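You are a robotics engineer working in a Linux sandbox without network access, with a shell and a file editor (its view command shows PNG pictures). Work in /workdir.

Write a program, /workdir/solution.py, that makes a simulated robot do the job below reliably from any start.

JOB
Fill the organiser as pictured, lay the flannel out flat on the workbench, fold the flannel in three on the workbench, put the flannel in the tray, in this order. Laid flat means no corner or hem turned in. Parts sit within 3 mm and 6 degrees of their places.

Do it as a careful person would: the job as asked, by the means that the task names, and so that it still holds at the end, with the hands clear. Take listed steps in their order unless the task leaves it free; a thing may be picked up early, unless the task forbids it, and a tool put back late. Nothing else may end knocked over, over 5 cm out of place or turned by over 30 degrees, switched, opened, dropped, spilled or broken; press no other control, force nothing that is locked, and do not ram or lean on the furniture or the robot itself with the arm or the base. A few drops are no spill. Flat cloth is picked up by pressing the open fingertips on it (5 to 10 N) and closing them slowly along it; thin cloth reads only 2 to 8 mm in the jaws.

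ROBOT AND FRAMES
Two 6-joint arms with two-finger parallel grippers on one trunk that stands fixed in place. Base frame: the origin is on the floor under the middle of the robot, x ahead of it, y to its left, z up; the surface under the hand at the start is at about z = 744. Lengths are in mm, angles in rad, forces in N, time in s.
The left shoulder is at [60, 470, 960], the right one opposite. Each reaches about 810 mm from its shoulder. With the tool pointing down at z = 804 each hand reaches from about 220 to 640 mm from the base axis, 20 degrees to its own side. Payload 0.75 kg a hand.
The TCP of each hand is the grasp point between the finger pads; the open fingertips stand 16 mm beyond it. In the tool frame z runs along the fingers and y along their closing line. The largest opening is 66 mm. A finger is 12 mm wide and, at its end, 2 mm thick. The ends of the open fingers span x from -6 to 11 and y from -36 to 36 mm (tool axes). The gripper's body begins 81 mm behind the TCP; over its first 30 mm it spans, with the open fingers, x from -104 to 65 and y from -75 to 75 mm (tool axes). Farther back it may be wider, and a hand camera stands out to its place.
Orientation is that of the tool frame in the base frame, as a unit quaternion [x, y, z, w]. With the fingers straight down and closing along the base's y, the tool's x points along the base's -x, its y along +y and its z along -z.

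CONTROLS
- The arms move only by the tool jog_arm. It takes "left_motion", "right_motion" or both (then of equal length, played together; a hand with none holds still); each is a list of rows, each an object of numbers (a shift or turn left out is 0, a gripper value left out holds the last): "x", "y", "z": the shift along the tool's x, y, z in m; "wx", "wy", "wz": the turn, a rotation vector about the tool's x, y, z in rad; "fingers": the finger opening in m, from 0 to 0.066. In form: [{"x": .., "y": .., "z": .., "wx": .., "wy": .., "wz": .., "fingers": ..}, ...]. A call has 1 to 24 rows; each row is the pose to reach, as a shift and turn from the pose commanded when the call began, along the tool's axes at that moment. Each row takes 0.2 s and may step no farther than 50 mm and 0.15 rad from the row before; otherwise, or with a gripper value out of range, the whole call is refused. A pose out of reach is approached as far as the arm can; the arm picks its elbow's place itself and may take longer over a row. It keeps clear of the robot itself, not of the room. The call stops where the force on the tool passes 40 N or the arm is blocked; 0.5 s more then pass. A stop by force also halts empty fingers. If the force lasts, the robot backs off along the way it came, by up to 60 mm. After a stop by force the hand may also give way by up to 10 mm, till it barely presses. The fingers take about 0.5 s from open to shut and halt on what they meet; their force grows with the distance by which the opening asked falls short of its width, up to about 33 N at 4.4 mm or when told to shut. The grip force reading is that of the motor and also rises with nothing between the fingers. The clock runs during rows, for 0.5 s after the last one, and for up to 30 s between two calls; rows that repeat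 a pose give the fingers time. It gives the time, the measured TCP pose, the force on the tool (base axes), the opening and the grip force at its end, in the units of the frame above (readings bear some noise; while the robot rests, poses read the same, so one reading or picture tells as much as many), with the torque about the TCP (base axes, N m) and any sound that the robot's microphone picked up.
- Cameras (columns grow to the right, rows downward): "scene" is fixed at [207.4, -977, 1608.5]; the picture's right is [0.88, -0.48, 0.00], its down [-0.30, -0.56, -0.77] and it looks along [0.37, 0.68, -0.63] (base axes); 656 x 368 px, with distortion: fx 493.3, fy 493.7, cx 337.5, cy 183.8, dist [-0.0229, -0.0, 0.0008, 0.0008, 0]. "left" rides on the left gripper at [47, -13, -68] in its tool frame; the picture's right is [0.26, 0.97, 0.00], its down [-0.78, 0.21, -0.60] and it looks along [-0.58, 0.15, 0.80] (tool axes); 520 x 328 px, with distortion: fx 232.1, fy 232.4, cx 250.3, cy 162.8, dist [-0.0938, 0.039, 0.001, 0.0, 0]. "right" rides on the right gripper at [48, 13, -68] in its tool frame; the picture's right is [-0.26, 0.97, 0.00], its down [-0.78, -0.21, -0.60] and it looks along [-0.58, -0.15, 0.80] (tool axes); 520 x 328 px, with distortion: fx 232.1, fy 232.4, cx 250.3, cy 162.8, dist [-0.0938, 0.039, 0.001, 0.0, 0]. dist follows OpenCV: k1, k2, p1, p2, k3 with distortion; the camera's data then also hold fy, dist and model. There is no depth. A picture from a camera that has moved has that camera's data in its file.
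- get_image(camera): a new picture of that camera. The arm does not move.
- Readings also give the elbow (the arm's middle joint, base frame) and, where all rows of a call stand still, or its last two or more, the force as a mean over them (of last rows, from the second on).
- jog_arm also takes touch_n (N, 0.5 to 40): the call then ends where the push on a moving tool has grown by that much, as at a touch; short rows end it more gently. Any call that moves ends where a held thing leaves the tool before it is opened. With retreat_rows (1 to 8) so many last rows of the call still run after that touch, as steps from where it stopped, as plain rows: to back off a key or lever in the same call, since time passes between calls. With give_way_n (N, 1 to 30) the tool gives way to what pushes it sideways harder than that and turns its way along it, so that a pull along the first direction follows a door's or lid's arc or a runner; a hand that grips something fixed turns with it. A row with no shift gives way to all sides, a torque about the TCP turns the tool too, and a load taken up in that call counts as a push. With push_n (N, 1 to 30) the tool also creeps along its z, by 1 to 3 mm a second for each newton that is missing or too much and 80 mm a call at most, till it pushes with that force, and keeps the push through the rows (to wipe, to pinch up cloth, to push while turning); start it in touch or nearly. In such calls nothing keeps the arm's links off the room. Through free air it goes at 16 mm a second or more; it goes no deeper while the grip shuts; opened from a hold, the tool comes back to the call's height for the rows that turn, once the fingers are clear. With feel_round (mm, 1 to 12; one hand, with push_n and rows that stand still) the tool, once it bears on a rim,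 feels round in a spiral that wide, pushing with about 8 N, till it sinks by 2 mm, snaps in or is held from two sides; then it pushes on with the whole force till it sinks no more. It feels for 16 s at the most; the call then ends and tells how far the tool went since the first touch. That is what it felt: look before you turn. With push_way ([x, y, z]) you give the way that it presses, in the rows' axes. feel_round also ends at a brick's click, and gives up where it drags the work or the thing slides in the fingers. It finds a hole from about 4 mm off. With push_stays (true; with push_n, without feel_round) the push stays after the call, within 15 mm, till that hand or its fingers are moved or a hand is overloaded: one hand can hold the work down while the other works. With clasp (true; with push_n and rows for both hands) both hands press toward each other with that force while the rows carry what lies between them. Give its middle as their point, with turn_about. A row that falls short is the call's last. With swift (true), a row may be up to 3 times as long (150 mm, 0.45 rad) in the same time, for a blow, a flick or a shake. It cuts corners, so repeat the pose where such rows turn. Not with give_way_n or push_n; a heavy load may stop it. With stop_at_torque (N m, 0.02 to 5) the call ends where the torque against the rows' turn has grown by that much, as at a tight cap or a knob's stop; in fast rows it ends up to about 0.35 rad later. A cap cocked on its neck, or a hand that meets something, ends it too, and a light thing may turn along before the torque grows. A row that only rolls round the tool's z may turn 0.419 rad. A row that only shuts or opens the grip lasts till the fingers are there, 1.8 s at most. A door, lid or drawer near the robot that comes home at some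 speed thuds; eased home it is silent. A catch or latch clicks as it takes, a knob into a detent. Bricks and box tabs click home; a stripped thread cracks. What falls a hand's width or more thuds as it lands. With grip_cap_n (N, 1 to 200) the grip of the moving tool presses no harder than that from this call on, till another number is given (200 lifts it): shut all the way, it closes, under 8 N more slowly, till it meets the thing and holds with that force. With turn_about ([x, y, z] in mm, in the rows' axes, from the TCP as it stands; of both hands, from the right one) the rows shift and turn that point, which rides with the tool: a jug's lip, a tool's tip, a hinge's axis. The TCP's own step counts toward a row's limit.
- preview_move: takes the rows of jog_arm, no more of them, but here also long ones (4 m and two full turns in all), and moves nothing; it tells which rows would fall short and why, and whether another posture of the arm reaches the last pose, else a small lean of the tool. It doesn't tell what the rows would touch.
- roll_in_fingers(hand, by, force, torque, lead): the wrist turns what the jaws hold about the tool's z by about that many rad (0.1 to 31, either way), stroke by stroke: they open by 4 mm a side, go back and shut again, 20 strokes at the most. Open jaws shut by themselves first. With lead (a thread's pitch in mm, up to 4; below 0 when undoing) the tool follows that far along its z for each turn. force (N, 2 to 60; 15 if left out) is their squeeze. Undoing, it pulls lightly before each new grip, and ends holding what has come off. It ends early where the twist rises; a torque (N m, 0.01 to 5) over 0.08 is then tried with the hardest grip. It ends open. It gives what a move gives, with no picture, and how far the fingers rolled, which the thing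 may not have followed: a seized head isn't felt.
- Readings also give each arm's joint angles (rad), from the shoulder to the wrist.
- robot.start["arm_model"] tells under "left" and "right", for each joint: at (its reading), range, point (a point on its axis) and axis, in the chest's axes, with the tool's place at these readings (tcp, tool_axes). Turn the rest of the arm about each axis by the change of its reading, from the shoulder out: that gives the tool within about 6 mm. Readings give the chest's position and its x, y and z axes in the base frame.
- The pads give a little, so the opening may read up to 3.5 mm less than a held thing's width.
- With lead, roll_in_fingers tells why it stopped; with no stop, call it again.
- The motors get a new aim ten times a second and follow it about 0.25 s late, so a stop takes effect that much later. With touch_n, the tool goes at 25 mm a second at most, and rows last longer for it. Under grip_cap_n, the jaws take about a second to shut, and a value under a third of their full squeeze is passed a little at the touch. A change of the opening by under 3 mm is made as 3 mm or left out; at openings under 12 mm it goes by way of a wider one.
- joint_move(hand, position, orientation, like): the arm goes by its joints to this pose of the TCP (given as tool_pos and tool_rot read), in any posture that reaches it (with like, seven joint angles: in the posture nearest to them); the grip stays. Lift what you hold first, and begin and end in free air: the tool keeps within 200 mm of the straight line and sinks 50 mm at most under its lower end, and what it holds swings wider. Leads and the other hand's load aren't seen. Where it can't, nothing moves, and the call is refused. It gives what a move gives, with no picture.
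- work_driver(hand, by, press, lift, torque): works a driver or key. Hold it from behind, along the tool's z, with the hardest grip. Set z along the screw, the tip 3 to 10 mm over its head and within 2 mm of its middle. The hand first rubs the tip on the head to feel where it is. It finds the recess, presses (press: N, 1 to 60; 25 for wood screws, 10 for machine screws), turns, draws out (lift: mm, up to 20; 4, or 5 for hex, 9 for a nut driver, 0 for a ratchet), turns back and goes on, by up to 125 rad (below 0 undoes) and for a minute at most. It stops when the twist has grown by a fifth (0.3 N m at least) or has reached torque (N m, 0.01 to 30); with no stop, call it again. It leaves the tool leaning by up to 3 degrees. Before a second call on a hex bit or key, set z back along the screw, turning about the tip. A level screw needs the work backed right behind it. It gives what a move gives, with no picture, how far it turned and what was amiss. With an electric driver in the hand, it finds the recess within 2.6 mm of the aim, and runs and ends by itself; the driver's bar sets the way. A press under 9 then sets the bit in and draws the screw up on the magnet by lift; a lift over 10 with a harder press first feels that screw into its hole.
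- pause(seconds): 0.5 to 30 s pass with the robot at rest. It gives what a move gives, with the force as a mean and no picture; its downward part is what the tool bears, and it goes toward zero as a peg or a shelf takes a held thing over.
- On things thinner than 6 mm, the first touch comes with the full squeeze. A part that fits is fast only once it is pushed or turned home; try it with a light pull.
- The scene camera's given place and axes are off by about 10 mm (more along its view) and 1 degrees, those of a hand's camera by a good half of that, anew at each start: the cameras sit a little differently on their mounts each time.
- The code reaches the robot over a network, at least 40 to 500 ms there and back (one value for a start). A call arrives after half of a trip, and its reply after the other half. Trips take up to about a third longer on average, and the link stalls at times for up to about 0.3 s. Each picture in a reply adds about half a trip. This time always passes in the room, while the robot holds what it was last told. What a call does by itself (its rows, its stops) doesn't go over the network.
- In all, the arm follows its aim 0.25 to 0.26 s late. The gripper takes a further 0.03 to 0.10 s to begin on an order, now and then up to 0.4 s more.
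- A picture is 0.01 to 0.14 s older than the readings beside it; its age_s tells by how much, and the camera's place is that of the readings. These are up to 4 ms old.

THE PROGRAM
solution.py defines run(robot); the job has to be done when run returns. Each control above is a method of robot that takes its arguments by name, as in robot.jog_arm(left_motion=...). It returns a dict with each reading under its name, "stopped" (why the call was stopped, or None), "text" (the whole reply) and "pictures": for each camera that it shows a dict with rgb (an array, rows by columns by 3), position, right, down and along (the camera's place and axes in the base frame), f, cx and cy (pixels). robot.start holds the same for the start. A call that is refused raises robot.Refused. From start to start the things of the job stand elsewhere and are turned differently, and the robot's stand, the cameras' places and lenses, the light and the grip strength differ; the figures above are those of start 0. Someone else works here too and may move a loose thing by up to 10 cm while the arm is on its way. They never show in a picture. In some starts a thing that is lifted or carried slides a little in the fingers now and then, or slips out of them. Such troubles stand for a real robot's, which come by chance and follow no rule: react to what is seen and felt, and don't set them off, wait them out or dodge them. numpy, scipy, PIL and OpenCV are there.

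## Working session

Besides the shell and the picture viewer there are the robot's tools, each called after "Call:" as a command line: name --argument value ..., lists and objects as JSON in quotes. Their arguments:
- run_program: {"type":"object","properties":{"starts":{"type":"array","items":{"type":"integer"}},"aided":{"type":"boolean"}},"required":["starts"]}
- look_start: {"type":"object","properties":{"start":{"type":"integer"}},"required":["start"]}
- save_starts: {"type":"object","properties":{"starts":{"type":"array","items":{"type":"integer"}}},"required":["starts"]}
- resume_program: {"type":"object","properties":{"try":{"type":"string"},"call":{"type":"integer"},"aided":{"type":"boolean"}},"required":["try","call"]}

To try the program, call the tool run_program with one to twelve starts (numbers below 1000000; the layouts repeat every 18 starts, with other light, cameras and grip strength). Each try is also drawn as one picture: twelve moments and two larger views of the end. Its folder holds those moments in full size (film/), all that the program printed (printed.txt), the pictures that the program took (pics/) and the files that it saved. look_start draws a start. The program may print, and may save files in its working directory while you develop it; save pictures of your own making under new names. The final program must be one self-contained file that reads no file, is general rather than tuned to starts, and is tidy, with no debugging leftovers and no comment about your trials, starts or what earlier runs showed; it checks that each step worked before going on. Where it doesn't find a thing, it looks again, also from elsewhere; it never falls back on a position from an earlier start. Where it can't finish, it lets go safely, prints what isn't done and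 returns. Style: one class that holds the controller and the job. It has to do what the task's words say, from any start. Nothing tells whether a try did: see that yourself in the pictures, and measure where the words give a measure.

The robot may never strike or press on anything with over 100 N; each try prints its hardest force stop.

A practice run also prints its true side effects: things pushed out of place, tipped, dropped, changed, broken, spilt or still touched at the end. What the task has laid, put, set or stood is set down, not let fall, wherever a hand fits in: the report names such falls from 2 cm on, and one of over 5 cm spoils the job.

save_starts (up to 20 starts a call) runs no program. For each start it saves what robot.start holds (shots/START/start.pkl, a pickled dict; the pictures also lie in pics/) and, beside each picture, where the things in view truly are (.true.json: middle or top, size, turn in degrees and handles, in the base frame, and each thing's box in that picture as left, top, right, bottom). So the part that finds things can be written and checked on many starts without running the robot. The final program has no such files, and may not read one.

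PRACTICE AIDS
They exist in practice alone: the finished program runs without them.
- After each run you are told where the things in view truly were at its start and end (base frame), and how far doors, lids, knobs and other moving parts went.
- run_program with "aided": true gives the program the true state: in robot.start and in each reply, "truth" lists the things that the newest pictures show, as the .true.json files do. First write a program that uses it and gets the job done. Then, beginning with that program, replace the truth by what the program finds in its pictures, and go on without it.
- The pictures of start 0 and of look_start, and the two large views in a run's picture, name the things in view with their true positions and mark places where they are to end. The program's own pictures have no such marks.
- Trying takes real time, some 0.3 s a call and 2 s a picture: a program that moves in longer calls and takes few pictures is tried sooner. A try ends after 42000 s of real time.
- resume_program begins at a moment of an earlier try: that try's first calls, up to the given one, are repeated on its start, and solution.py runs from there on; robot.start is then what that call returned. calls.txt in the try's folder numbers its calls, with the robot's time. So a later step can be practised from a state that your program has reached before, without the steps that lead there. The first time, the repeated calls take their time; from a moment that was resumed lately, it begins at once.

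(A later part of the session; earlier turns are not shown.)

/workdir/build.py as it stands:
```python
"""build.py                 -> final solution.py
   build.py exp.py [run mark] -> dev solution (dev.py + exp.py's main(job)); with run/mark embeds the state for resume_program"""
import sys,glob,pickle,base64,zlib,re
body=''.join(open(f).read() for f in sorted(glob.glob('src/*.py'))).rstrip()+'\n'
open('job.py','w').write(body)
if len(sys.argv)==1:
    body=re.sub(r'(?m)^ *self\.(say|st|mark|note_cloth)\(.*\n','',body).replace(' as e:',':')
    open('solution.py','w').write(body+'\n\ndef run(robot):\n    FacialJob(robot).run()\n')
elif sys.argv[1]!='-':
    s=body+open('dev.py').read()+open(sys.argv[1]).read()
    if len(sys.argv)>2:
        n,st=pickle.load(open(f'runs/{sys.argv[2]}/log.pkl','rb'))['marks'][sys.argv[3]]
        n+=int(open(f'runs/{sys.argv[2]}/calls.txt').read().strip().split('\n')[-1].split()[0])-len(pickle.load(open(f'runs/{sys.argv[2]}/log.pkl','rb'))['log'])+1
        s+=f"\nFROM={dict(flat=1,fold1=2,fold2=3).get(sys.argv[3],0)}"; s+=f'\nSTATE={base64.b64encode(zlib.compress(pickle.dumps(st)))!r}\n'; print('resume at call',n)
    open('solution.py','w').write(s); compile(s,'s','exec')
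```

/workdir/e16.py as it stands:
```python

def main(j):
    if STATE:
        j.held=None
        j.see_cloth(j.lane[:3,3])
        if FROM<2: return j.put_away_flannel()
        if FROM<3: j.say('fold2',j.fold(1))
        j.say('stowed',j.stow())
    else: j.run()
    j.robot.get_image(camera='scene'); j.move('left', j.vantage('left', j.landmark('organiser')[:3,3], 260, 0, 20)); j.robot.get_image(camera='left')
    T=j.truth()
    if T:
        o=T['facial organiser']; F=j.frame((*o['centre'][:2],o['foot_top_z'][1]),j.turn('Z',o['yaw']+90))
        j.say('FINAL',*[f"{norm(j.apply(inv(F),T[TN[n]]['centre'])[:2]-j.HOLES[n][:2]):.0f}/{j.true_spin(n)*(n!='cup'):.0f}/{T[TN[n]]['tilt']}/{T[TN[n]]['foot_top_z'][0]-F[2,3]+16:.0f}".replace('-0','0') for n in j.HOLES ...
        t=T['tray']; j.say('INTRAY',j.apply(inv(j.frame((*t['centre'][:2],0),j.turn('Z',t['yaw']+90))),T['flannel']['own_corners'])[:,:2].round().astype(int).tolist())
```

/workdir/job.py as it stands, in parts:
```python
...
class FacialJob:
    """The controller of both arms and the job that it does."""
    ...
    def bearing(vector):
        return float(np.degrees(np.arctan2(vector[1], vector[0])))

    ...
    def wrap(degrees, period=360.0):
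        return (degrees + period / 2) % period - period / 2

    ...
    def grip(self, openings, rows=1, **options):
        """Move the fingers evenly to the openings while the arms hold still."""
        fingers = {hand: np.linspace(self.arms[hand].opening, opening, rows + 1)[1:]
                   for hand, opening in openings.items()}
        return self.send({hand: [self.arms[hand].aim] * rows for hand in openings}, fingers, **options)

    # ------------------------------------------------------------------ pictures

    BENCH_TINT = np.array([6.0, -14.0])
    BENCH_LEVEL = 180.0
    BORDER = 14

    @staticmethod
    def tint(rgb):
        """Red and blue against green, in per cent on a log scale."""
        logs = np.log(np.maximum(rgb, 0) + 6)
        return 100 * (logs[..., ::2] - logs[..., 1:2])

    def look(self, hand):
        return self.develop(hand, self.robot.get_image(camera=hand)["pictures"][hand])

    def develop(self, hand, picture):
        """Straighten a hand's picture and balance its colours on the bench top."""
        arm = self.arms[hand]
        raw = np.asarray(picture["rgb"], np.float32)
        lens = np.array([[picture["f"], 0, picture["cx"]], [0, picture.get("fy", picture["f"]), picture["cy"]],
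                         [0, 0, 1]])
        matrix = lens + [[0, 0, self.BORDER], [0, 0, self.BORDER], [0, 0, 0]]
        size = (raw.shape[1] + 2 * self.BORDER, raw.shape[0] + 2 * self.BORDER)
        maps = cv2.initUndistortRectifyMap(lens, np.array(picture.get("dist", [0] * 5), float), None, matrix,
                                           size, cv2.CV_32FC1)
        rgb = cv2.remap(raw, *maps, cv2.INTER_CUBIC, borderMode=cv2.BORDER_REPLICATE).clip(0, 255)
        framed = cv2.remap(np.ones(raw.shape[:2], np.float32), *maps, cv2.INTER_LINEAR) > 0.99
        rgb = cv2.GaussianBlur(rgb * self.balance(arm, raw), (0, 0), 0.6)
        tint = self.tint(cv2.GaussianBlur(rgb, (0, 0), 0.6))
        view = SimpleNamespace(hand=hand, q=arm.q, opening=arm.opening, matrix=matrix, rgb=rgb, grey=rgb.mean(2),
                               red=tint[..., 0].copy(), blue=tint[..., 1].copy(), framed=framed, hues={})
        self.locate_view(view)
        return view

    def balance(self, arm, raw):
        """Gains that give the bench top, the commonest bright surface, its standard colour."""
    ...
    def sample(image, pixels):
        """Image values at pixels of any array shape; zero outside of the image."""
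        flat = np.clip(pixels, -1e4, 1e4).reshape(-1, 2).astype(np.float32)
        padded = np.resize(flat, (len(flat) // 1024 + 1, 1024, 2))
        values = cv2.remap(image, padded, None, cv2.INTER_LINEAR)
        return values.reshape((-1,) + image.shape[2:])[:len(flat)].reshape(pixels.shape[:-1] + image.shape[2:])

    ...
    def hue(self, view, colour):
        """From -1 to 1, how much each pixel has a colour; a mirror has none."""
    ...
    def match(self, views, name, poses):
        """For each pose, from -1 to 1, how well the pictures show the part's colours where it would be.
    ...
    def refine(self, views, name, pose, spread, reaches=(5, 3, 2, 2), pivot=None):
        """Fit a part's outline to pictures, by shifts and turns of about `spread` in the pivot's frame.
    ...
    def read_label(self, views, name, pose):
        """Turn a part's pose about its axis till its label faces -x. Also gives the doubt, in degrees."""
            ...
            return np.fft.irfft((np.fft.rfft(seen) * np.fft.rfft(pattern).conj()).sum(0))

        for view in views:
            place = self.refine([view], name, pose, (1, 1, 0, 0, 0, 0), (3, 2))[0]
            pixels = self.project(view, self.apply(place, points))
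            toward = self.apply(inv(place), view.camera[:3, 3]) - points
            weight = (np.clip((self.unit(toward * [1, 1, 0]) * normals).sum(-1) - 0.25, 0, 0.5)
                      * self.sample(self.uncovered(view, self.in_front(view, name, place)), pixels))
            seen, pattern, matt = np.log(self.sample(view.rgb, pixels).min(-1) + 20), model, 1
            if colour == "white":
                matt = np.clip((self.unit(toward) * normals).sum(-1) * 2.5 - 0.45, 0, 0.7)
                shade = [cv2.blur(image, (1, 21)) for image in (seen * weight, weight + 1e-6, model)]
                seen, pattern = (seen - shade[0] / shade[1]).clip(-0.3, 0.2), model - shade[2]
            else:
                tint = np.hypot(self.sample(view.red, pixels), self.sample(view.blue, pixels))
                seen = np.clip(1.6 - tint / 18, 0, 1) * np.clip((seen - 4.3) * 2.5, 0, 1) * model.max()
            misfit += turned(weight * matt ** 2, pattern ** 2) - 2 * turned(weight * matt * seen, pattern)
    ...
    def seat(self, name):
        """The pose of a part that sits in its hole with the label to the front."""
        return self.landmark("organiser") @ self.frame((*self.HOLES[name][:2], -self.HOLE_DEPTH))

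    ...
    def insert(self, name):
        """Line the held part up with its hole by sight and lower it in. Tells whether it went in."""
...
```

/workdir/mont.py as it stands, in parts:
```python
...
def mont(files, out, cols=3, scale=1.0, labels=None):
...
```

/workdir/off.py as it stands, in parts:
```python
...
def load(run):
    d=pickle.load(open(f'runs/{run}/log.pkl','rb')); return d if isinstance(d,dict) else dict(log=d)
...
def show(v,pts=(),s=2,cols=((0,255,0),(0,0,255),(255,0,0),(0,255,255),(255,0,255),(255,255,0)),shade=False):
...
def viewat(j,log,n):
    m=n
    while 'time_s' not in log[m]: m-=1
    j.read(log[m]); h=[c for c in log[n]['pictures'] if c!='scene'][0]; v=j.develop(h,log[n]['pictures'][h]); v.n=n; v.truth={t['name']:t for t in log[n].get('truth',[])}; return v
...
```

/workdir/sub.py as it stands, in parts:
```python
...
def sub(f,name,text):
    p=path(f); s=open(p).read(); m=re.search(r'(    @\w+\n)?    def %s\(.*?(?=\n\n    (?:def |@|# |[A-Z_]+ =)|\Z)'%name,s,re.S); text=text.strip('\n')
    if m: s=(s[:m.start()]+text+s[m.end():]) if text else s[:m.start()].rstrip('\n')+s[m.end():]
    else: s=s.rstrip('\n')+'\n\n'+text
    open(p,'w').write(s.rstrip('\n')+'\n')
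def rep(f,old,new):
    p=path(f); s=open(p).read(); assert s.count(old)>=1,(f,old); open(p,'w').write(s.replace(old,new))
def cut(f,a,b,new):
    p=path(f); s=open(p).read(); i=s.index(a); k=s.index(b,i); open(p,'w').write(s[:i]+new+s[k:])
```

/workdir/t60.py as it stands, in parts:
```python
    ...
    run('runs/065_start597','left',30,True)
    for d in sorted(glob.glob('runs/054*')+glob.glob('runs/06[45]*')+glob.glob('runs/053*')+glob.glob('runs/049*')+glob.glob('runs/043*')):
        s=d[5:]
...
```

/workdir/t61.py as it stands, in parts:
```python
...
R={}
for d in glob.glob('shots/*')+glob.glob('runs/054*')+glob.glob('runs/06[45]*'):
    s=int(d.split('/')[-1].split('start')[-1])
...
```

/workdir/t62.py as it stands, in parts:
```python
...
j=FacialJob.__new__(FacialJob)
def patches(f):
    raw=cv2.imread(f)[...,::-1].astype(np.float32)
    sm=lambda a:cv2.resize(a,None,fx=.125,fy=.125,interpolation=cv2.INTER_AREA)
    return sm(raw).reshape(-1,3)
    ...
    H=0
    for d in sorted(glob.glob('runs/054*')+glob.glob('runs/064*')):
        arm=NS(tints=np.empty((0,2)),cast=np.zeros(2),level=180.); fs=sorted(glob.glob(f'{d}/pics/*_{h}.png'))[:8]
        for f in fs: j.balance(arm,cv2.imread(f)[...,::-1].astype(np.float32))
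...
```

View /workdir/tmp/a.png

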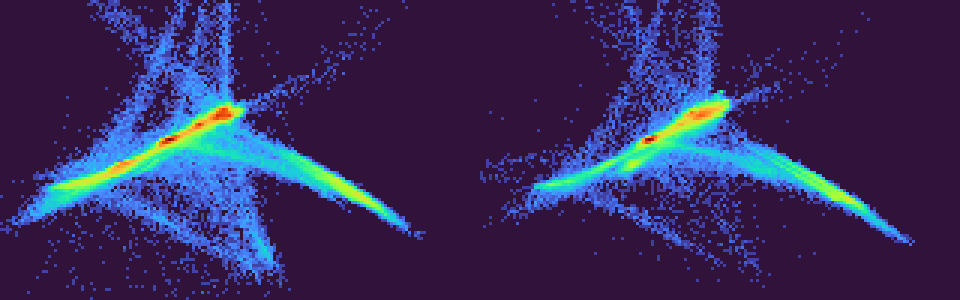

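```bash
cd /workdir && sed -n 52,128p src/40_calib.py; cat sub.py | head -30; cat > t63.py <<'E'
from t62 import *
for h in ('left','right'):
    E=[];N=[]
    for d in sorted(glob.glob('runs/054*')+glob.glob('runs/06[45]*')+glob.glob('runs/053*')+glob.glob('runs/049*')):
        if '597' in d: continue
        arm=NS(tints=np.empty((0,2)),cast=np.zeros(2),level=180.); fs=sorted(glob.glob(f'{d}/pics/*_{h}.png'))[:8]
        for f in fs: j.balance(arm,cv2.imread(f)[...,::-1].astype(np.float32))
        row=[]
        for n in (1,2,7):
            P=np.concatenate([patches(f) for f in fs[:n]])
            for lo,hi in [(15,50),(25,70),(25,100)]:
                row.append(np.median(j.tint(P[(P[:,1]>lo)&(P[:,1]<hi)]-6),0)-arm.cast)
        E.append(row)
    E=np.array(E); print(h)
    for k in range(E.shape[1]): print('  ',k,np.median(E[:,k],0),E[:,k].min(0),E[:,k].max(0))
for s,h in [(1079,'left'),(1036,'right'),(1010,'left'),(1139,'left')]:
    P=patches(f'shots/{s}/pics/000_{h}.png'); print(s,[np.median(j.tint(P[(P[:,1]>lo)&(P[:,1]<hi)]-6),0) for lo,hi in [(15,50),(25,70),(25,100)]])
    ok=(P.max(1)<246)&(P[:,1]>90); T=j.tint(P[ok]); H=np.histogram2d(*T.T,bins=[np.arange(-60.5,90),np.arange(-70.5,90)])[0]
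    G=cv2.GaussianBlur(H,(0,0),1); pk=np.argwhere((G==cv2.dilate(G,np.ones((7,7))))&(G>G.max()/12)); print('   ',[(int(a-60),int(b-70),round(G[a,b])) for a,b in pk])
E
python3 t63.py
```

```text
            foot_shows = (eye - half * out) @ out * (top - foot) > eye[2] * inset
            drop = foot_shows * ([0, 0, foot - top] - inset * out)
            rows += [np.r_[half * (out + share * along) + drop, along, out] for share in np.linspace(-0.85, 0.85, 28)]
        return np.split(np.array(rows), 3, axis=1)

    def likeness(self, view, name):
        """From -1 to 1, how much each pixel has a landmark's colour."""
        warmth = view.red - view.blue
        if name == "organiser":
            margins = [(warmth - 33) / 6, (-view.blue - 18) / 4]
        elif name == "board":
            margins = [(6 - warmth) / 6, (20 - view.blue) / 5, (12 - np.abs(view.red + 3)) / 4, (view.grey - 85) / 15,
                       (185 - view.grey) / 10]
        else:
            margins = [np.maximum((8 - warmth) / 6, (70 - view.grey) / 10), (25 - view.blue) / 5,
                       (150 - view.grey) / 15]
        return np.clip(np.min(margins, axis=0), -1, 1)

    def search(self, views, name, guess, span, turns):
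        """The best place near a guess for a rectangle of a landmark's colour, and the share of it that is seen."""
        step = 3.0
        half = np.array(self.LANDMARKS[name][:2])
        inner, outer = (tuple(2 * int((h + rim) / step) + 1 for h in half[::-1]) for rim in (0, 18))
        covers = [(part, self.parts[part], colour) for part in self.seated for colour in self.SHAPES[part]]
        images = [self.likeness(view, name) * self.uncovered(view, covers) * (self.hue(view, "flannel") < 0)
                  for view in views]
        best = (-np.inf, None, 0)
        for yaw in turns:
            pose = guess @ self.frame(rotation=self.turn("Z", yaw))
            points = self.grid(pose, half + span + 18, step)
            votes = np.clip(sum(self.sample(image, self.project(view, points))
                                for view, image in zip(views, images)), -1, 1)
            inside, around = (cv2.boxFilter(votes, -1, size, normalize=False, borderType=cv2.BORDER_CONSTANT)
                              for size in (inner, outer))
            score = np.where(norm(points - guess[:3, 3], axis=-1) < span, inside - 2 * (around - inside), -np.inf)
            at = np.unravel_index(score.argmax(), score.shape)
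            if score[at] > best[0]:
                best = (score[at], self.frame(points[at], pose[:3, :3]), inside[at] / np.prod(inner))
        return best[1:]

    def sight_fingers(self, view):
        """Measure where the camera sits on its hand, from the outlines of the fingers."""
        edges, mount = self.finger_edges(view.opening), self.arms[view.hand].mount
        normals = self.across(view, mount, *edges)[1]
        shifts = np.array(list(itertools.product(np.arange(-18, 18.1, 1.5), repeat=3)))
        pixels = self.project(view, edges[0] - shifts[:, None], mount)
        light = np.log(cv2.GaussianBlur(view.grey, (0, 0), 1.5) + 15)
        contrast = self.sample(light, pixels + 3 * normals) - self.sample(light, pixels - 3 * normals)
        guess = self.frame(shifts[contrast.clip(-0.7, 0.7).sum(1).argmax()]) @ mount
        camera, information, count, _ = self.fit_edges(view, view.grey, view.framed.astype(np.float32), guess,
                                                       edges, (6, 4, 2, 2))
        if count > 50:
            self.note_sighting(view, "fingers", camera, information)

    def sight(self, view, name, span=70, turns=(-8, -4, 0, 4, 8)):
        """Measure a camera's pose relative to a landmark. Gives that pose and its information, or None."""
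        pose, share = self.search([view], name, self.landmark(name), span, turns)
        if share < 0.35:
            return None
        camera = inv(pose) @ view.camera
        outside = -cv2.GaussianBlur(self.likeness(view, name), (0, 0), 1.0) * 20
        outline = self.outline_edges(name, camera[:3, 3])
        camera = self.fit_edges(view, outside, view.clear, camera, outline, (12, 8, 5))[0]
        if name == "organiser":
            wood = view.clear * (cv2.dilate(outside, np.ones((3, 3))) < 10)
            holes = self.hole_edges([part for part in self.HOLES if part not in self.seated])
            fit = self.fit_edges(view, view.grey, wood, camera, holes, (6, 4, 3, 2, 2))
        else:
            fit = self.fit_edges(view, view.grey, view.clear, camera, outline, (4, 3, 2, 2))
        camera, information, count, share = fit
        return (camera, information * (1 if name == "organiser" else 0.1)) if count > 55 and share > 0.6 else None

    def note_sighting(self, view, name, camera, information):
        """Keep a measurement, allowing for the noise of the readings, and calibrate anew."""
        noise = np.diag(np.array([0.35, 0.35, 0.35, 0.002, 0.002, 0.002]) ** 2) * (0.2 if name == "fingers" else 1)
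        weight = np.linalg.cholesky(inv(inv(information + 1e-6 * np.eye(6)) + noise)).T
        weight = weight @ np.kron(np.eye(2), camera[:3, :3])
"""sub(file, name, text): replace a method (or append it); rep(file, old, new)"""
import re,glob
def path(f): return glob.glob(f'src/{f}*.py')[0]
def sub(f,name,text):
    p=path(f); s=open(p).read(); m=re.search(r'(    @\w+\n)?    def %s\(.*?(?=\n\n    (?:def |@|# |[A-Z_]+ =)|\Z)'%name,s,re.S); text=text.strip('\n')
    if m: s=(s[:m.start()]+text+s[m.end():]) if text else s[:m.start()].rstrip('\n')+s[m.end():]
    else: s=s.rstrip('\n')+'\n\n'+text
    open(p,'w').write(s.rstrip('\n')+'\n')
def rep(f,old,new):
    p=path(f); s=open(p).read(); assert s.count(old)>=1,(f,old); open(p,'w').write(s.replace(old,new))
def cut(f,a,b,new):
    p=path(f); s=open(p).read(); i=s.index(a); k=s.index(b,i); open(p,'w').write(s[:i]+new+s[k:])
left
   0 [ 4.  -3.4] [ -3.8 -11.3] [10.3  3.9]
   1 [ 4.3 -3.6] [ -3.2 -11. ] [10.4  3.1]
   2 [ 4.3 -2.1] [ -3.8 -10.3] [10.9  5.7]
   3 [ 3.9 -2.6] [ -2.8 -10.9] [9.6 3.7]
   4 [ 3.4 -2.8] [ -2.5 -10.4] [9.  3.5]
   5 [ 3.1 -0.4] [-3.  -8.2] [8.5 6.1]
   6 [ 4.3 -3.1] [ -2.5 -11.3] [10.3  2.9]
   7 [ 4.1 -3.4] [ -1.8 -10.6] [9.4 2.3]
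   8 [ 4.  -1.9] [-1.8 -9.1] [9.2 3.7]
right
   0 [ 3.2 -2.6] [-3.8 -8.3] [10.1  4.8]
   1 [ 2.8 -0.9] [-5.1 -7.4] [ 9.8 13. ]
   2 [1.1 0.1] [-3.4 -5.2] [ 9.  13.5]
   3 [ 2.5 -2.8] [-2.9 -8.5] [10.1  5. ]
   4 [ 1.1 -1.2] [-4.  -6.7] [8.4 7.7]
   5 [-0.7  0.9] [-4.  -4.4] [5.9 7.3]
   6 [ 2.4 -2.4] [-2.4 -8.9] [9.9 4.5]
   7 [ 1.1 -0.3] [-3.6 -7.4] [7.9 7. ]
   8 [-0.2  1.4] [-3.6 -5.4] [5.8 6.7]
1079 [array([ 64.9, -44.7], dtype=float32), array([ 62.8, -41.9], dtype=float32), array([ 62.6, -41.3], dtype=float32)]
    [(45, -21, 12), (72, 25, 3)]
1036 [array([-32.1,  22.4], dtype=float32), array([-30.8,  21.1], dtype=float32), array([-30.6,  22.4], dtype=float32)]
    [(-26, 16, 17), (-18, 3, 114)]
1010 [array([ 5.2, -1.2], dtype=float32), array([4.2, 4.3], dtype=float32), array([7.3, 1.7], dtype=float32)]
    [(0, 2, 16), (2, -4, 12), (7, -15, 71)]
1139 [array([ 7.5, -2. ], dtype=float32), array([ 8. , -4.2], dtype=float32), array([7. , 1.4], dtype=float32)]
    [(0, 4, 20), (2, -1, 31), (8, -12, 29), (17, -28, 5), (29, 55, 3)]
```

```bash
cd /workdir && sed -i 's/\]-6)/]+8)/g' t63.py && python3 t63.py
```

```text
left
   0 [ 2.6 -2.2] [-0.2 -6.5] [ 5.3 -0.2]
   1 [ 2.9 -2.7] [-0.  -6.6] [6.2 2.3]
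   2 [ 3.  -1.7] [-0.4 -6.1] [6.2 4.8]
   3 [ 2.6 -1.9] [ 0.2 -6.4] [4.8 0.1]
   4 [ 2.6 -2. ] [-0.8 -6.3] [5.2 2.7]
   5 [ 2.  -0.7] [-2.1 -5.5] [5.  4.7]
   6 [ 2.6 -2.2] [ 0.6 -6.5] [ 5.5 -0.7]
   7 [ 2.7 -2.4] [ 0.6 -6.7] [5.8 1.2]
   8 [ 2.8 -1.5] [ 0.3 -6.3] [5.8 2.8]
right
   0 [ 1.9 -1.3] [-1.2 -5.4] [4.9 1.7]
   1 [ 1.9 -0.7] [-3.6 -4.9] [4. 9.]
   2 [1.  0.3] [-1.9 -3.5] [3.8 9.4]
   3 [ 1.6 -1.5] [-0.8 -5.5] [4.4 2. ]
   4 [ 0.7 -0.4] [-3.  -4.6] [3.2 5.7]
   5 [-0.7  1. ] [-2.8 -3. ] [2.5 5.1]
   6 [ 1.5 -1.4] [-0.5 -5.6] [4.  1.5]
   7 [ 0.7 -0.2] [-2.9 -5. ] [3.2 4. ]
   8 [-0.4  1. ] [-3.2 -3.8] [2.2 4.4]
1079 [array([ 49. , -28.1], dtype=float32), array([ 49.1, -28.2], dtype=float32), array([ 49. , -27.9], dtype=float32)]
    [(45, -21, 12), (72, 25, 3)]
1036 [array([-22. ,  16.8], dtype=float32), array([-21.6,  16.5], dtype=float32), array([-22.3,  17.3], dtype=float32)]
    [(-26, 16, 17), (-18, 3, 114)]
1010 [array([ 3. , -0.6], dtype=float32), array([3.1, 3.4], dtype=float32), array([5.9, 1.4], dtype=float32)]
    [(0, 2, 16), (2, -4, 12), (7, -15, 71)]
1139 [array([ 4.9, -1.3], dtype=float32), array([ 5.6, -2.8], dtype=float32), array([4.8, 1. ], dtype=float32)]
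    [(0, 4, 20), (2, -1, 31), (8, -12, 29), (17, -28, 5), (29, 55, 3)]
```

```bash
cd /workdir && cp -r src tmp/src_064 && cp job.py job_old.py && python3 - <<'E'
from sub import *
cut('30','    BENCH_TINT =','    def look(','''    # The tints of the light surfaces: white, bench top, board, wood, gold, lilac, flannel and pink.
    TINTS = np.array([(0, 0), (6, -14), (-2.5, 3), (15, -30), (28, -52), (16, 31), (25, 50), (42, 16)])
    FINGER_TINT = (2.3, -2.0)
    BENCH_LEVEL = 180.0
    # Pixel values plus the toe go with a power of the light, up to where they are burnt out.
    TOE, BURNT = 14, 247
    BORDER = 14

    @staticmethod
    def tint(rgb, toe=6):
        """Red and blue against green, in per cent on a log scale."""
        logs = np.log(np.maximum(rgb, 0) + toe)
        return 100 * (logs[..., ::2] - logs[..., 1:2])

    @classmethod
    def restore(cls, rgb, burnt):
        """Raise burnt-out channels to give the first of the known tints that agrees with the other channels."""
        where, shades = burnt.any(-1), np.exp(np.insert(cls.TINTS, 1, 0, axis=1) / 100)[:, None]
        light, rgb = rgb[where] / shades, rgb.copy()
        light = np.maximum(light, np.where(burnt[where], light.max(-1, keepdims=True), light).min(-1, keepdims=True))
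        best = np.minimum(light.min(-1) / light.max(-1), 0.96).argmax(0)
        rgb[where] = (light * shades)[best, np.arange(len(best))]
        return rgb

''')
rep('30','''        rgb = cv2.GaussianBlur(rgb * self.balance(arm, raw), (0, 0), 0.6)
        tint = self.tint(cv2.GaussianBlur(rgb, (0, 0), 0.6))
''','''        burnt = cv2.GaussianBlur(rgb, (0, 0), 0.85) > self.BURNT
        self.meter(arm, raw)
        rgb = cv2.GaussianBlur(self.without_cast(arm, rgb) * float(self.BENCH_LEVEL / arm.level), (0, 0), 0.6)
        tint = self.tint(self.restore(cv2.GaussianBlur(rgb, (0, 0), 0.6), burnt))
''')
sub('30','balance','''
    def without_cast(self, arm, rgb):
        gains = np.exp(-np.insert(arm.cast, 1, 0) / 100).astype(np.float32)
        return np.maximum((rgb + self.TOE) * gains - self.TOE, 0)

    def meter(self, arm, raw):
        """Measure a camera's colour cast and how bright it shows the bench top.

        The black fingers give the cast roughly, which tells the bench top and the board apart; these give it finely.
        """
        patches = cv2.resize(raw, None, fx=0.125, fy=0.125, interpolation=cv2.INTER_AREA).reshape(-1, 3)
        tints, green = self.tint(patches, self.TOE), patches[:, 1]
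        bright = green > 0.7 * np.percentile(green, 95)
        if len(arm.casts) < 4000:
            rough = np.median(tints[green <= np.percentile(green, 25)], axis=0) - self.FINGER_TINT
            casts = (tints[bright & (patches.max(1) < self.BURNT), None] - self.TINTS[1:3]).reshape(-1, 2)
            arm.casts = np.r_[arm.casts, [rough] * 8, casts[norm(casts - rough, axis=1) < 7]]
            close = norm(arm.casts[::8, None] - arm.casts, axis=-1) < 1.5
            arm.cast = np.median(arm.casts[close[close.sum(1).argmax()]], axis=0)
        patches = self.restore(self.without_cast(arm, patches), patches > self.BURNT)
        bench = bright & (norm(self.tint(patches) - self.TINTS[1], axis=1) < 4)
        if bench.sum() > 60:
            arm.level = np.median(patches[bench, 1])
''')
rep('05','tints=np.empty','casts=np.empty')
E
grep -n BENCH_TINT src/*; python3 build.py - && cat > t64.py <<'E'
from off import *
import glob,job_old
j=FacialJob.__new__(FacialJob); o=job_old.FacialJob.__new__(job_old.FacialJob)
D=[]
for d in sorted(glob.glob('runs/054*')+glob.glob('runs/06[45]*')+glob.glob('runs/053*')+glob.glob('runs/049*')+glob.glob('runs/043*')+glob.glob('shots/*')):
    for h in ('left','right'):
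        a,b=[NS(tints=np.empty((0,2)),casts=np.empty((0,2)),cast=np.zeros(2),level=180.) for _ in 'ab']; L=[]
        for f in sorted(glob.glob(f'{d}/pics/*_{h}.png'))[:25]:
            raw=cv2.imread(f)[...,::-1].astype(np.float32); o.balance(a,raw); j.meter(b,raw); L.append(b.level-a.level)
        D.append(b.cast-a.cast)
        if norm(a.cast-b.cast)>1.6 or np.abs(L).max()>9: print(d,h,a.cast,b.cast,round(a.level),round(b.level),round(min(L)),round(max(L)),len(b.casts))
print(np.median(D,0))
E
python3 t64.py
```

```text
runs/064_start427 left [-7.7  4.3] [-7.6  4.1] 255 259 -1 11 4525
runs/064_start427 right [-1.1  2.7] [-1.2  3.1] 228 240 -1 12 4370
runs/064_start446 right [12.2 -4.2] [11.6 -3.4] 212 214 -1 15 4233
runs/065_start597 left [-3.2 11.5] [ 5.3 -5.5] 246 260 -5 43 4119
shots/1036 right [0. 0.] [-23.1  17.3] 180 210 30 30 1092
shots/1067 left [ 2.4 -2.1] [ 1.8 -1.6] 226 239 13 13 476
shots/1079 left [-0.4 -6.1] [ 46.6 -25.8] 180 204 24 24 19
shots/1138 right [ 5.1 -4.9] [ 4.8 -4. ] 222 256 34 34 178
shots/1139 left [-3.8 12.6] [1.8 1.7] 209 185 -24 -24 644
shots/2 right [-0.2  1.2] [0.9 0.2] 241 260 19 19 279
[-0.3  0.6]
```

```bash
cd /workdir && python3 - <<'E'
from sub import *
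sub('30','without_cast','''
    @classmethod
    def without_cast(cls, rgb, cast):
        gains = np.exp(-np.insert(cast, 1, 0) / 100).astype(np.float32)
        return np.maximum((rgb + cls.TOE) * gains - cls.TOE, 0)
''')
sub('30','meter','''
    def meter(self, arm, raw):
        """Measure a camera's colour cast and how bright it shows the bench top.

        The black fingers give the cast roughly, which tells the bench top and the board apart; these give it finely.
        """
        patches = cv2.resize(raw, None, fx=0.125, fy=0.125, interpolation=cv2.INTER_AREA).reshape(-1, 3)
        green, burnt = patches[:, 1], patches > self.BURNT
        dark, bright = green <= np.percentile(green, 25), green > 0.7 * np.percentile(green, 95)
        if len(arm.casts) < 4000:
            rough = np.median(self.tint(patches[dark], self.TOE), axis=0) - self.FINGER_TINT
            tints = self.tint(self.without_cast(patches[bright & ~burnt.any(1)], rough))
            rests = (tints[:, None] - self.TINTS[1:3]).reshape(-1, 2)
            arm.casts = np.r_[arm.casts, [rough] * 8, rough + rests[norm(rests, axis=1) < 7]]
            close = norm(arm.casts[::8, None] - arm.casts, axis=-1) < 1.5
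            arm.cast = np.median(arm.casts[close[close.sum(1).argmax()]], axis=0)
        patches = self.restore(self.without_cast(patches, arm.cast), burnt)
        bench = bright & (norm(self.tint(patches) - self.TINTS[1], axis=1) < 4)
        if bench.sum() > 60:
            arm.level = float(np.median(patches[bench, 1]))
''')
rep('30','self.without_cast(arm, rgb) * float(self.BENCH_LEVEL / arm.level)','self.without_cast(rgb, arm.cast) * self.BENCH_LEVEL / arm.level')
E
python3 build.py - && cat > t65.py <<'E'
from off import *
import json,glob
PAL=dict(bench=(150,200,220),paper=(200,200,200),white=(255,255,255),flannel=(160,40,120),lilac=(255,160,210),pink=(140,100,255),gold=(0,190,255),amber=(0,50,130),green=(60,200,60),teal=(150,150,0),blue=(255,60,0))
def classes(j,v):
    im=np.zeros(v.rgb.shape,np.uint8)
    for c,p in PAL.items(): im[j.hue(v,c)>0]=p
    return im
def pic(f):
    J=json.load(open(f[:-3]+'json')); J['rgb']=cv2.imread(f)[...,::-1]; return J
if __name__=='__main__':
    ims=[]
    for d,h,ns in [('runs/065_start597','left',(6,13)),('shots/1079','left',(0,)),('shots/1010','left',(0,)),('shots/1036','right',(0,)),('runs/065_start635','left',(6,))]:
        j=FacialJob(NS(start=pickle.load(open('shots/1000/start.pkl','rb'))))
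        for k,f in enumerate(sorted(glob.glob(f'{d}/pics/*_{h}.png'))[:max(ns)+1]):
            t=time.time(); v=j.develop(h,pic(f))
            if k in ns: ims+=[show(v,s=1),classes(j,v)]; print(d,j.arms[h].cast,j.arms[h].level,round(time.time()-t,2),v.rgb.dtype,v.red.dtype)
    mont(ims,'tmp/a.png',4,0.66)
E
python3 t65.py
```

```text
runs/065_start597 [ 5.2 -5.3] 266.89080810546875 0.21 float32 float32
runs/065_start597 [ 5.2 -5.3] 228.765625 0.11 float32 float32
shots/1079 [ 46.6 -25.8] 203.984375 0.19 float32 float32
shots/1010 [ 1.5 -0.9] 119.15625 0.06 float32 float32
shots/1036 [-22.8  16.7] 210.34375 0.07 float32 float32
runs/065_start635 [-10.8   9. ] 224.3359375 0.15 float32 float32
```

View /workdir/tmp/a.png

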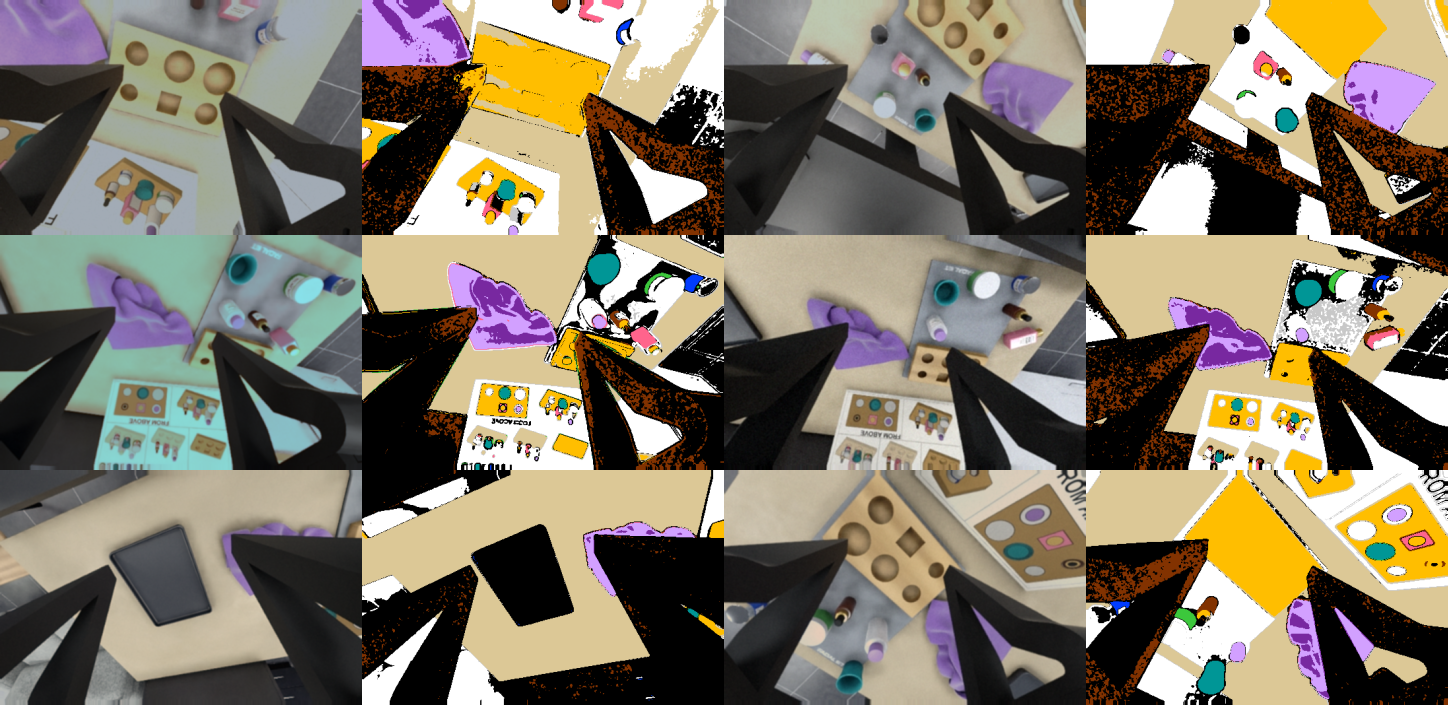

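```bash
cd /workdir && python3 - <<'E'
from sub import *
rep('50','np.log(self.sample(view.rgb, pixels).min(-1) + 20)','np.log(self.sample(view.rgb, pixels)[..., 1] + 20)')
E
python3 build.py - && cat > t66.py <<'E'
"""label error on seated parts: old class vs new class"""
from off import *
import glob,re,copy,job_old
E={}
for r in sum([sorted(glob.glob(f'runs/{a}*')) for a in sys.argv[1:]],[]):
    d=load(r[5:]); L=d['log']; J=[]
    if 'filled' not in d['marks']: continue
    for C in (job_old.FacialJob,FacialJob):
        j=C.__new__(C); j.__dict__.update(copy.deepcopy(d['marks']['filled'][1])); A=j.arms['left']; A.casts=A.tints=np.empty((0,2)); J.append(j)
        for n in [n for n in range(60) if 'left' in L[n].get('pictures',{})]: viewat(j,L,n) if n else j.develop('left',L[0]['pictures']['left'])
    seated=[]
    for l in open(r+'/out.txt'):
        m=re.match(r'\[(\d+)\] seat ([a-z ]+) ',l)
        if m: n,name=int(m[1]),m[2]
        if '] label' in l:
            seated=list({*seated,name,*(['cup']*(name=='eye balm'))}); true=float(l.split()[-1]); ns=[k for k in range(1,n+1) if 'left' in L[k].get('pictures',{})][-2:]; row=[]
            for j in J:
                j.seated=seated; j.parts={k:j.seat(k) for k in seated}; V=[viewat(j,L,k) for k in ns]
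                pose,share=j.refine(V,name,j.seat(name),(3,3,3,.03,.03,.05)); lab,doubt=j.read_label(V,name,pose)
                row+=[j.wrap(j.places['organiser'][2]-j.bearing(lab[:,0])-true,180 if name=='toner' else 360),doubt,share*100]
            E.setdefault(name,[]).append(row)
            if abs(row[3])>3: print(r,name,np.array(row))
for k,v in E.items(): v=np.array(v); print(k,len(v),'mean',v.mean(0),'sd',v.std(0)[[0,3]],'max',np.abs(v).max(0)[[0,1,3,4]])
E
python3 t66.py 053 049
```

```text
runs/053_start126 toner [ 3.   2.  68.8  3.   1.  71.7]
runs/053_start135 serum [-3.   3.  79.1 -3.   3.  80. ]
runs/053_start135 serum [-3.   2.  70.2 -3.   2.  70.2]
runs/053_start141 eye balm [ 3.   2.  67.1  3.   2.  67.1]
runs/049_start112 serum [-2.   3.  76.8 -3.   3.  75.6]
cleanser 19 mean [ 1.2  1.1 81.7  1.4  1.1 81.6] sd [0.6 0.5] max [2.1 2.  2.1 2. ]
toner 19 mean [ 1.3  1.2 68.6  1.3  1.1 69. ] sd [0.7 0.7] max [3. 2. 3. 2.]
serum 27 mean [-1.   2.8 78.3 -1.3  2.8 78.1] sd [1. 1.] max [3. 3. 3. 3.]
clay pot 20 mean [ 1.1  2.2 77.2  1.1  2.2 77.2] sd [0.5 0.5] max [2.1 3.  2.1 3. ]
eye balm 19 mean [ 0.2  2.6 65.1  0.2  2.6 64.9] sd [1.2 1.1] max [3. 3. 3. 3.]
```

```bash
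cd /workdir; python3 build.py e16.py
```

```text
(no output)
```

Call:
run_program --starts '[597,1079,1138,1010,1036,1011]' --aided true

```text
start 597: the program ran to its end; ended at 733 s after 398 calls; force stops 0; side effects: none; picture: runs/074_start597/film.png
truly, at the start (base frame, mm): cleanser bottle middle [292.0, 441.0, 766.0], turned -2.0 degrees; rose toner flask middle [399.0, 307.0, 797.0], turned 92.0 degrees; serum dropper bottle middle [402.0, 256.0, 794.0], turned -91.0 degrees; clay mask pot middle [300.0, 287.0, 778.0], turned 64.0 degrees; mask mixing cup middle [321.0, 180.0, 776.0], turned -91.0 degrees; eye balm pot middle [417.0, 375.0, 776.0], turned 80.0 degrees; flannel middle [469.0, -41.0, 764.0], its own corners [[486.0, -135.0, 750.0], [482.0, -63.0, 750.0], [518.0, 140.0, 758.0], [612.0, -84.0, 751.0]], 41% lying open; workbench top [619.0, -94.0, 747.0], turned -91.0 degrees; cloth tray top [446.0, -424.0, 751.0], turned -108.0 degrees; tray middle [446.0, -424.0, 757.0], turned -108.0 degrees; facial kit board middle [437.0, 255.0, 751.0], turned -91.0 degrees; facial organiser middle [532.0, 253.0, 768.0], turned -91.0 degrees
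truly, at the end (base frame, mm): cleanser bottle middle [565.0, 318.0, 809.0], turned -90.0 degrees; rose toner flask middle [563.0, 253.0, 807.0], turned 90.0 degrees; serum dropper bottle middle [562.0, 187.0, 804.0], turned -94.0 degrees; clay mask pot middle [505.0, 319.0, 788.0], turned -91.0 degrees; mask mixing cup middle [503.0, 254.0, 786.0], turned 62.0 degrees; eye balm pot middle [502.0, 187.0, 786.0], turned -93.0 degrees; flannel middle [444.0, -414.0, 762.0], its own corners [[314.0, -432.0, 761.0], [545.0, -485.0, 761.0], [575.0, -389.0, 781.0], [346.0, -329.0, 766.0]], 34% lying open; workbench top [619.0, -94.0, 747.0], turned -91.0 degrees; cloth tray top [446.0, -424.0, 751.0], turned -108.0 degrees; facial organiser middle [533.0, 253.0, 768.0], turned -91.0 degrees; facial kit board middle [437.0, 255.0, 751.0], turned -91.0 degrees; tray middle [446.0, -424.0, 757.0], turned -108.0 degrees; facial leaflet middle [777.0, 135.0, 880.0], turned -97.0 degrees

start 1079: the program ran to its end; ended at 814 s after 395 calls; force stops 0; side effects: none; picture: runs/074_start1079/film.png
truly, at the start (base frame, mm): cleanser bottle middle [426.0, 358.0, 802.0], turned -96.0 degrees; rose toner flask middle [471.0, 525.0, 800.0], turned 52.0 degrees; serum dropper bottle middle [433.0, 432.0, 797.0], turned -96.0 degrees; clay mask pot middle [348.0, 489.0, 781.0], turned 16.0 degrees; mask mixing cup middle [339.0, 341.0, 779.0], turned 140.0 degrees; eye balm pot middle [328.0, 561.0, 779.0], turned -137.0 degrees; flannel middle [478.0, 131.0, 767.0], its own corners [[487.0, 36.0, 753.0], [489.0, 108.0, 753.0], [540.0, 307.0, 761.0], [617.0, 77.0, 754.0]], 41% lying open; workbench top [623.0, 67.0, 750.0], turned -96.0 degrees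; cloth tray top [430.0, -259.0, 754.0], turned -93.0 degrees; tray middle [430.0, -259.0, 760.0], turned -93.0 degrees; facial kit board middle [468.0, 429.0, 754.0], turned -96.0 degrees; facial organiser middle [562.0, 420.0, 771.0], turned -96.0 degrees
truly, at the end (base frame, mm): cleanser bottle middle [600.0, 483.0, 812.0], turned -96.0 degrees; rose toner flask middle [594.0, 417.0, 810.0], turned 85.0 degrees; serum dropper bottle middle [588.0, 351.0, 807.0], turned -97.0 degrees; clay mask pot middle [540.0, 487.0, 791.0], turned -92.0 degrees; mask mixing cup middle [534.0, 422.0, 789.0], turned -75.0 degrees; eye balm pot middle [527.0, 356.0, 789.0], turned -96.0 degrees; flannel middle [433.0, -248.0, 765.0], its own corners [[308.0, -289.0, 758.0], [547.0, -291.0, 764.0], [531.0, -174.0, 780.0], [300.0, -207.0, 766.0]], 33% lying open; workbench top [623.0, 67.0, 750.0], turned -96.0 degrees; cloth tray top [430.0, -259.0, 754.0], turned -93.0 degrees; facial organiser middle [563.0, 419.0, 771.0], turned -95.0 degrees; facial kit board middle [468.0, 429.0, 754.0], turned -96.0 degrees; facial leaflet middle [837.0, 287.0, 882.0], turned -87.0 degrees; tray middle [430.0, -259.0, 760.0], turned -93.0 degrees

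start 1138: the program ran to its end; ended at 675 s after 362 calls; force stops 0; side effects: none; picture: runs/074_start1138/film.png
truly, at the start (base frame, mm): cleanser bottle middle [408.0, 319.0, 802.0], turned -91.0 degrees; rose toner flask middle [411.0, 468.0, 800.0], turned -91.0 degrees; serum dropper bottle middle [288.0, 482.0, 797.0], turned -61.0 degrees; clay mask pot middle [345.0, 393.0, 781.0], turned 2.0 degrees; mask mixing cup middle [297.0, 298.0, 779.0], turned -156.0 degrees; eye balm pot middle [338.0, 501.0, 779.0], turned -177.0 degrees; flannel middle [476.0, 96.0, 767.0], its own corners [[493.0, 3.0, 753.0], [489.0, 74.0, 753.0], [525.0, 277.0, 761.0], [619.0, 53.0, 754.0]], 41% lying open; workbench top [626.0, 43.0, 750.0], turned -91.0 degrees; cloth tray top [432.0, -193.0, 754.0], turned -103.0 degrees; tray middle [432.0, -193.0, 760.0], turned -103.0 degrees; facial kit board middle [444.0, 393.0, 754.0], turned -91.0 degrees; facial organiser middle [539.0, 390.0, 771.0], turned -91.0 degrees
truly, at the end (base frame, mm): cleanser bottle middle [572.0, 456.0, 812.0], turned -90.0 degrees; rose toner flask middle [570.0, 389.0, 810.0], turned -91.0 degrees; serum dropper bottle middle [569.0, 324.0, 807.0], turned -92.0 degrees; clay mask pot middle [511.0, 457.0, 791.0], turned -93.0 degrees; mask mixing cup middle [509.0, 391.0, 789.0], turned 13.0 degrees; eye balm pot middle [508.0, 325.0, 789.0], turned -92.0 degrees; flannel middle [437.0, -201.0, 764.0], its own corners [[560.0, -152.0, 767.0], [321.0, -145.0, 765.0], [314.0, -249.0, 782.0], [555.0, -256.0, 784.0]], 33% lying open; workbench top [626.0, 43.0, 750.0], turned -91.0 degrees; cloth tray top [432.0, -193.0, 754.0], turned -103.0 degrees; facial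 organiser middle [539.0, 390.0, 771.0], turned -91.0 degrees; facial kit board middle [444.0, 393.0, 754.0], turned -91.0 degrees; facial leaflet middle [760.0, 294.0, 883.0], turned -91.0 degrees; tray middle [432.0, -193.0, 760.0], turned -103.0 degrees

start 1010: the program ran to its end; ended at 708 s after 418 calls; force stops 0; side effects: none; picture: runs/074_start1010/film.png
truly, at the start (base frame, mm): cleanser bottle middle [374.0, 284.0, 791.0], turned -83.0 degrees; rose toner flask middle [338.0, 528.0, 756.0], turned 39.0 degrees; serum dropper bottle middle [285.0, 444.0, 786.0], turned -179.0 degrees; clay mask pot middle [256.0, 341.0, 770.0], turned -175.0 degrees; mask mixing cup middle [294.0, 271.0, 768.0], turned -83.0 degrees; eye balm pot middle [229.0, 430.0, 768.0], turned 50.0 degrees; flannel middle [473.0, 73.0, 756.0], its own corners [[503.0, -17.0, 742.0], [489.0, 53.0, 742.0], [496.0, 259.0, 750.0], [621.0, 51.0, 743.0]], 41% lying open; workbench top [630.0, 43.0, 739.0], turned -83.0 degrees; cloth tray top [486.0, -319.0, 743.0], turned -64.0 degrees; tray middle [486.0, -319.0, 749.0], turned -64.0 degrees; facial kit board middle [399.0, 362.0, 743.0], turned -83.0 degrees; facial organiser middle [493.0, 374.0, 760.0], turned -83.0 degrees
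truly, at the end (base frame, mm): cleanser bottle middle [516.0, 443.0, 801.0], turned -83.0 degrees; rose toner flask middle [524.0, 378.0, 799.0], turned 98.0 degrees; serum dropper bottle middle [532.0, 312.0, 796.0], turned -82.0 degrees; clay mask pot middle [456.0, 436.0, 780.0], turned -79.0 degrees; mask mixing cup middle [464.0, 370.0, 778.0], turned 71.0 degrees; eye balm pot middle [472.0, 305.0, 778.0], turned -81.0 degrees; flannel middle [484.0, -322.0, 753.0], its own corners [[387.0, -408.0, 751.0], [609.0, -314.0, 753.0], [569.0, -221.0, 763.0], [366.0, -305.0, 764.0]], 36% lying open; workbench top [630.0, 43.0, 739.0], turned -83.0 degrees; facial organiser middle [493.0, 374.0, 760.0], turned -83.0 degrees; facial kit board middle [399.0, 362.0, 743.0], turned -83.0 degrees; facial leaflet middle [768.0, 316.0, 872.0], turned -82.0 degrees; tray middle [486.0, -319.0, 749.0], turned -64.0 degrees

start 1036: the program ran to its end; ended at 1142 s after 544 calls; force stops 0; side effects: none; picture: runs/074_start1036/film.png
truly, at the start (base frame, mm): cleanser bottle middle [355.0, 294.0, 790.0], turned -88.0 degrees; rose toner flask middle [332.0, 478.0, 788.0], turned -63.0 degrees; serum dropper bottle middle [352.0, 369.0, 785.0], turned -88.0 degrees; clay mask pot middle [272.0, 366.0, 769.0], turned -88.0 degrees; mask mixing cup middle [276.0, 266.0, 767.0], turned -30.0 degrees; eye balm pot middle [258.0, 480.0, 767.0], turned 13.0 degrees; flannel middle [438.0, 76.0, 755.0], its own corners [[460.0, -16.0, 741.0], [452.0, 55.0, 741.0], [475.0, 260.0, 749.0], [583.0, 42.0, 742.0]], 41% lying open; workbench top [591.0, 33.0, 738.0], turned -88.0 degrees; cloth tray top [465.0, -198.0, 742.0], turned -85.0 degrees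; facial kit board middle [387.0, 370.0, 742.0], turned -88.0 degrees; facial organiser middle [482.0, 374.0, 759.0], turned -88.0 degrees; tray middle [465.0, -198.0, 748.0], turned -85.0 degrees
truly, at the end (base frame, mm): cleanser bottle middle [511.0, 441.0, 800.0], turned -87.0 degrees; rose toner flask middle [513.0, 375.0, 798.0], turned 93.0 degrees; serum dropper bottle middle [516.0, 309.0, 795.0], turned -87.0 degrees; clay mask pot middle [451.0, 439.0, 779.0], turned -85.0 degrees; mask mixing cup middle [453.0, 372.0, 777.0], turned 125.0 degrees; eye balm pot middle [456.0, 307.0, 777.0], turned -86.0 degrees; flannel middle [471.0, -209.0, 751.0], its own corners [[584.0, -152.0, 751.0], [349.0, -173.0, 751.0], [355.0, -280.0, 766.0], [594.0, -255.0, 756.0]], 37% lying open; workbench top [591.0, 33.0, 738.0], turned -88.0 degrees; cloth tray top [464.0, -203.0, 742.0], turned -87.0 degrees; facial organiser middle [483.0, 374.0, 759.0], turned -88.0 degrees; facial kit board middle [387.0, 370.0, 742.0], turned -88.0 degrees; facial leaflet middle [750.0, 375.0, 871.0], turned -77.0 degrees; tray middle [464.0, -203.0, 748.0], turned -87.0 degrees

start 1011: the program ran to its end; ended at 850 s after 442 calls; force stops 0; side effects: none; picture: runs/074_start1011/film.png
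truly, at the start (base frame, mm): cleanser bottle middle [295.0, 541.0, 751.0], turned -2.0 degrees; rose toner flask middle [401.0, 407.0, 782.0], turned 92.0 degrees; serum dropper bottle middle [405.0, 356.0, 779.0], turned -91.0 degrees; clay mask pot middle [302.0, 387.0, 763.0], turned 64.0 degrees; mask mixing cup middle [323.0, 280.0, 761.0], turned -91.0 degrees; eye balm pot middle [419.0, 475.0, 761.0], turned 80.0 degrees; flannel middle [471.0, 59.0, 749.0], its own corners [[488.0, -35.0, 735.0], [484.0, 37.0, 735.0], [521.0, 240.0, 743.0], [614.0, 16.0, 736.0]], 41% lying open; workbench top [622.0, 6.0, 732.0], turned -91.0 degrees; cloth tray top [449.0, -324.0, 736.0], turned -108.0 degrees; facial kit board middle [440.0, 355.0, 736.0], turned -91.0 degrees; facial organiser middle [535.0, 353.0, 753.0], turned -91.0 degrees; tray middle [449.0, -324.0, 742.0], turned -108.0 degrees
truly, at the end (base frame, mm): cleanser bottle middle [567.0, 418.0, 794.0], turned -91.0 degrees; rose toner flask middle [566.0, 352.0, 792.0], turned 89.0 degrees; serum dropper bottle middle [563.0, 287.0, 789.0], turned -94.0 degrees; clay mask pot middle [507.0, 420.0, 773.0], turned -88.0 degrees; mask mixing cup middle [506.0, 354.0, 771.0], turned 59.0 degrees; eye balm pot middle [504.0, 288.0, 771.0], turned -91.0 degrees; flannel middle [445.0, -319.0, 746.0], its own corners [[317.0, -325.0, 745.0], [541.0, -405.0, 745.0], [577.0, -292.0, 749.0], [348.0, -225.0, 770.0]], 34% lying open; workbench top [622.0, 6.0, 732.0], turned -91.0 degrees; cloth tray top [449.0, -324.0, 736.0], turned -108.0 degrees; facial organiser middle [535.0, 353.0, 753.0], turned -91.0 degrees; facial kit board middle [440.0, 355.0, 736.0], turned -91.0 degrees; facial leaflet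 middle [779.0, 235.0, 865.0], turned -97.0 degrees; tray middle [449.0, -324.0, 742.0], turned -108.0 degrees
```

```bash
cd /workdir; python3 o3.py 066
```

```text
(no output)
```

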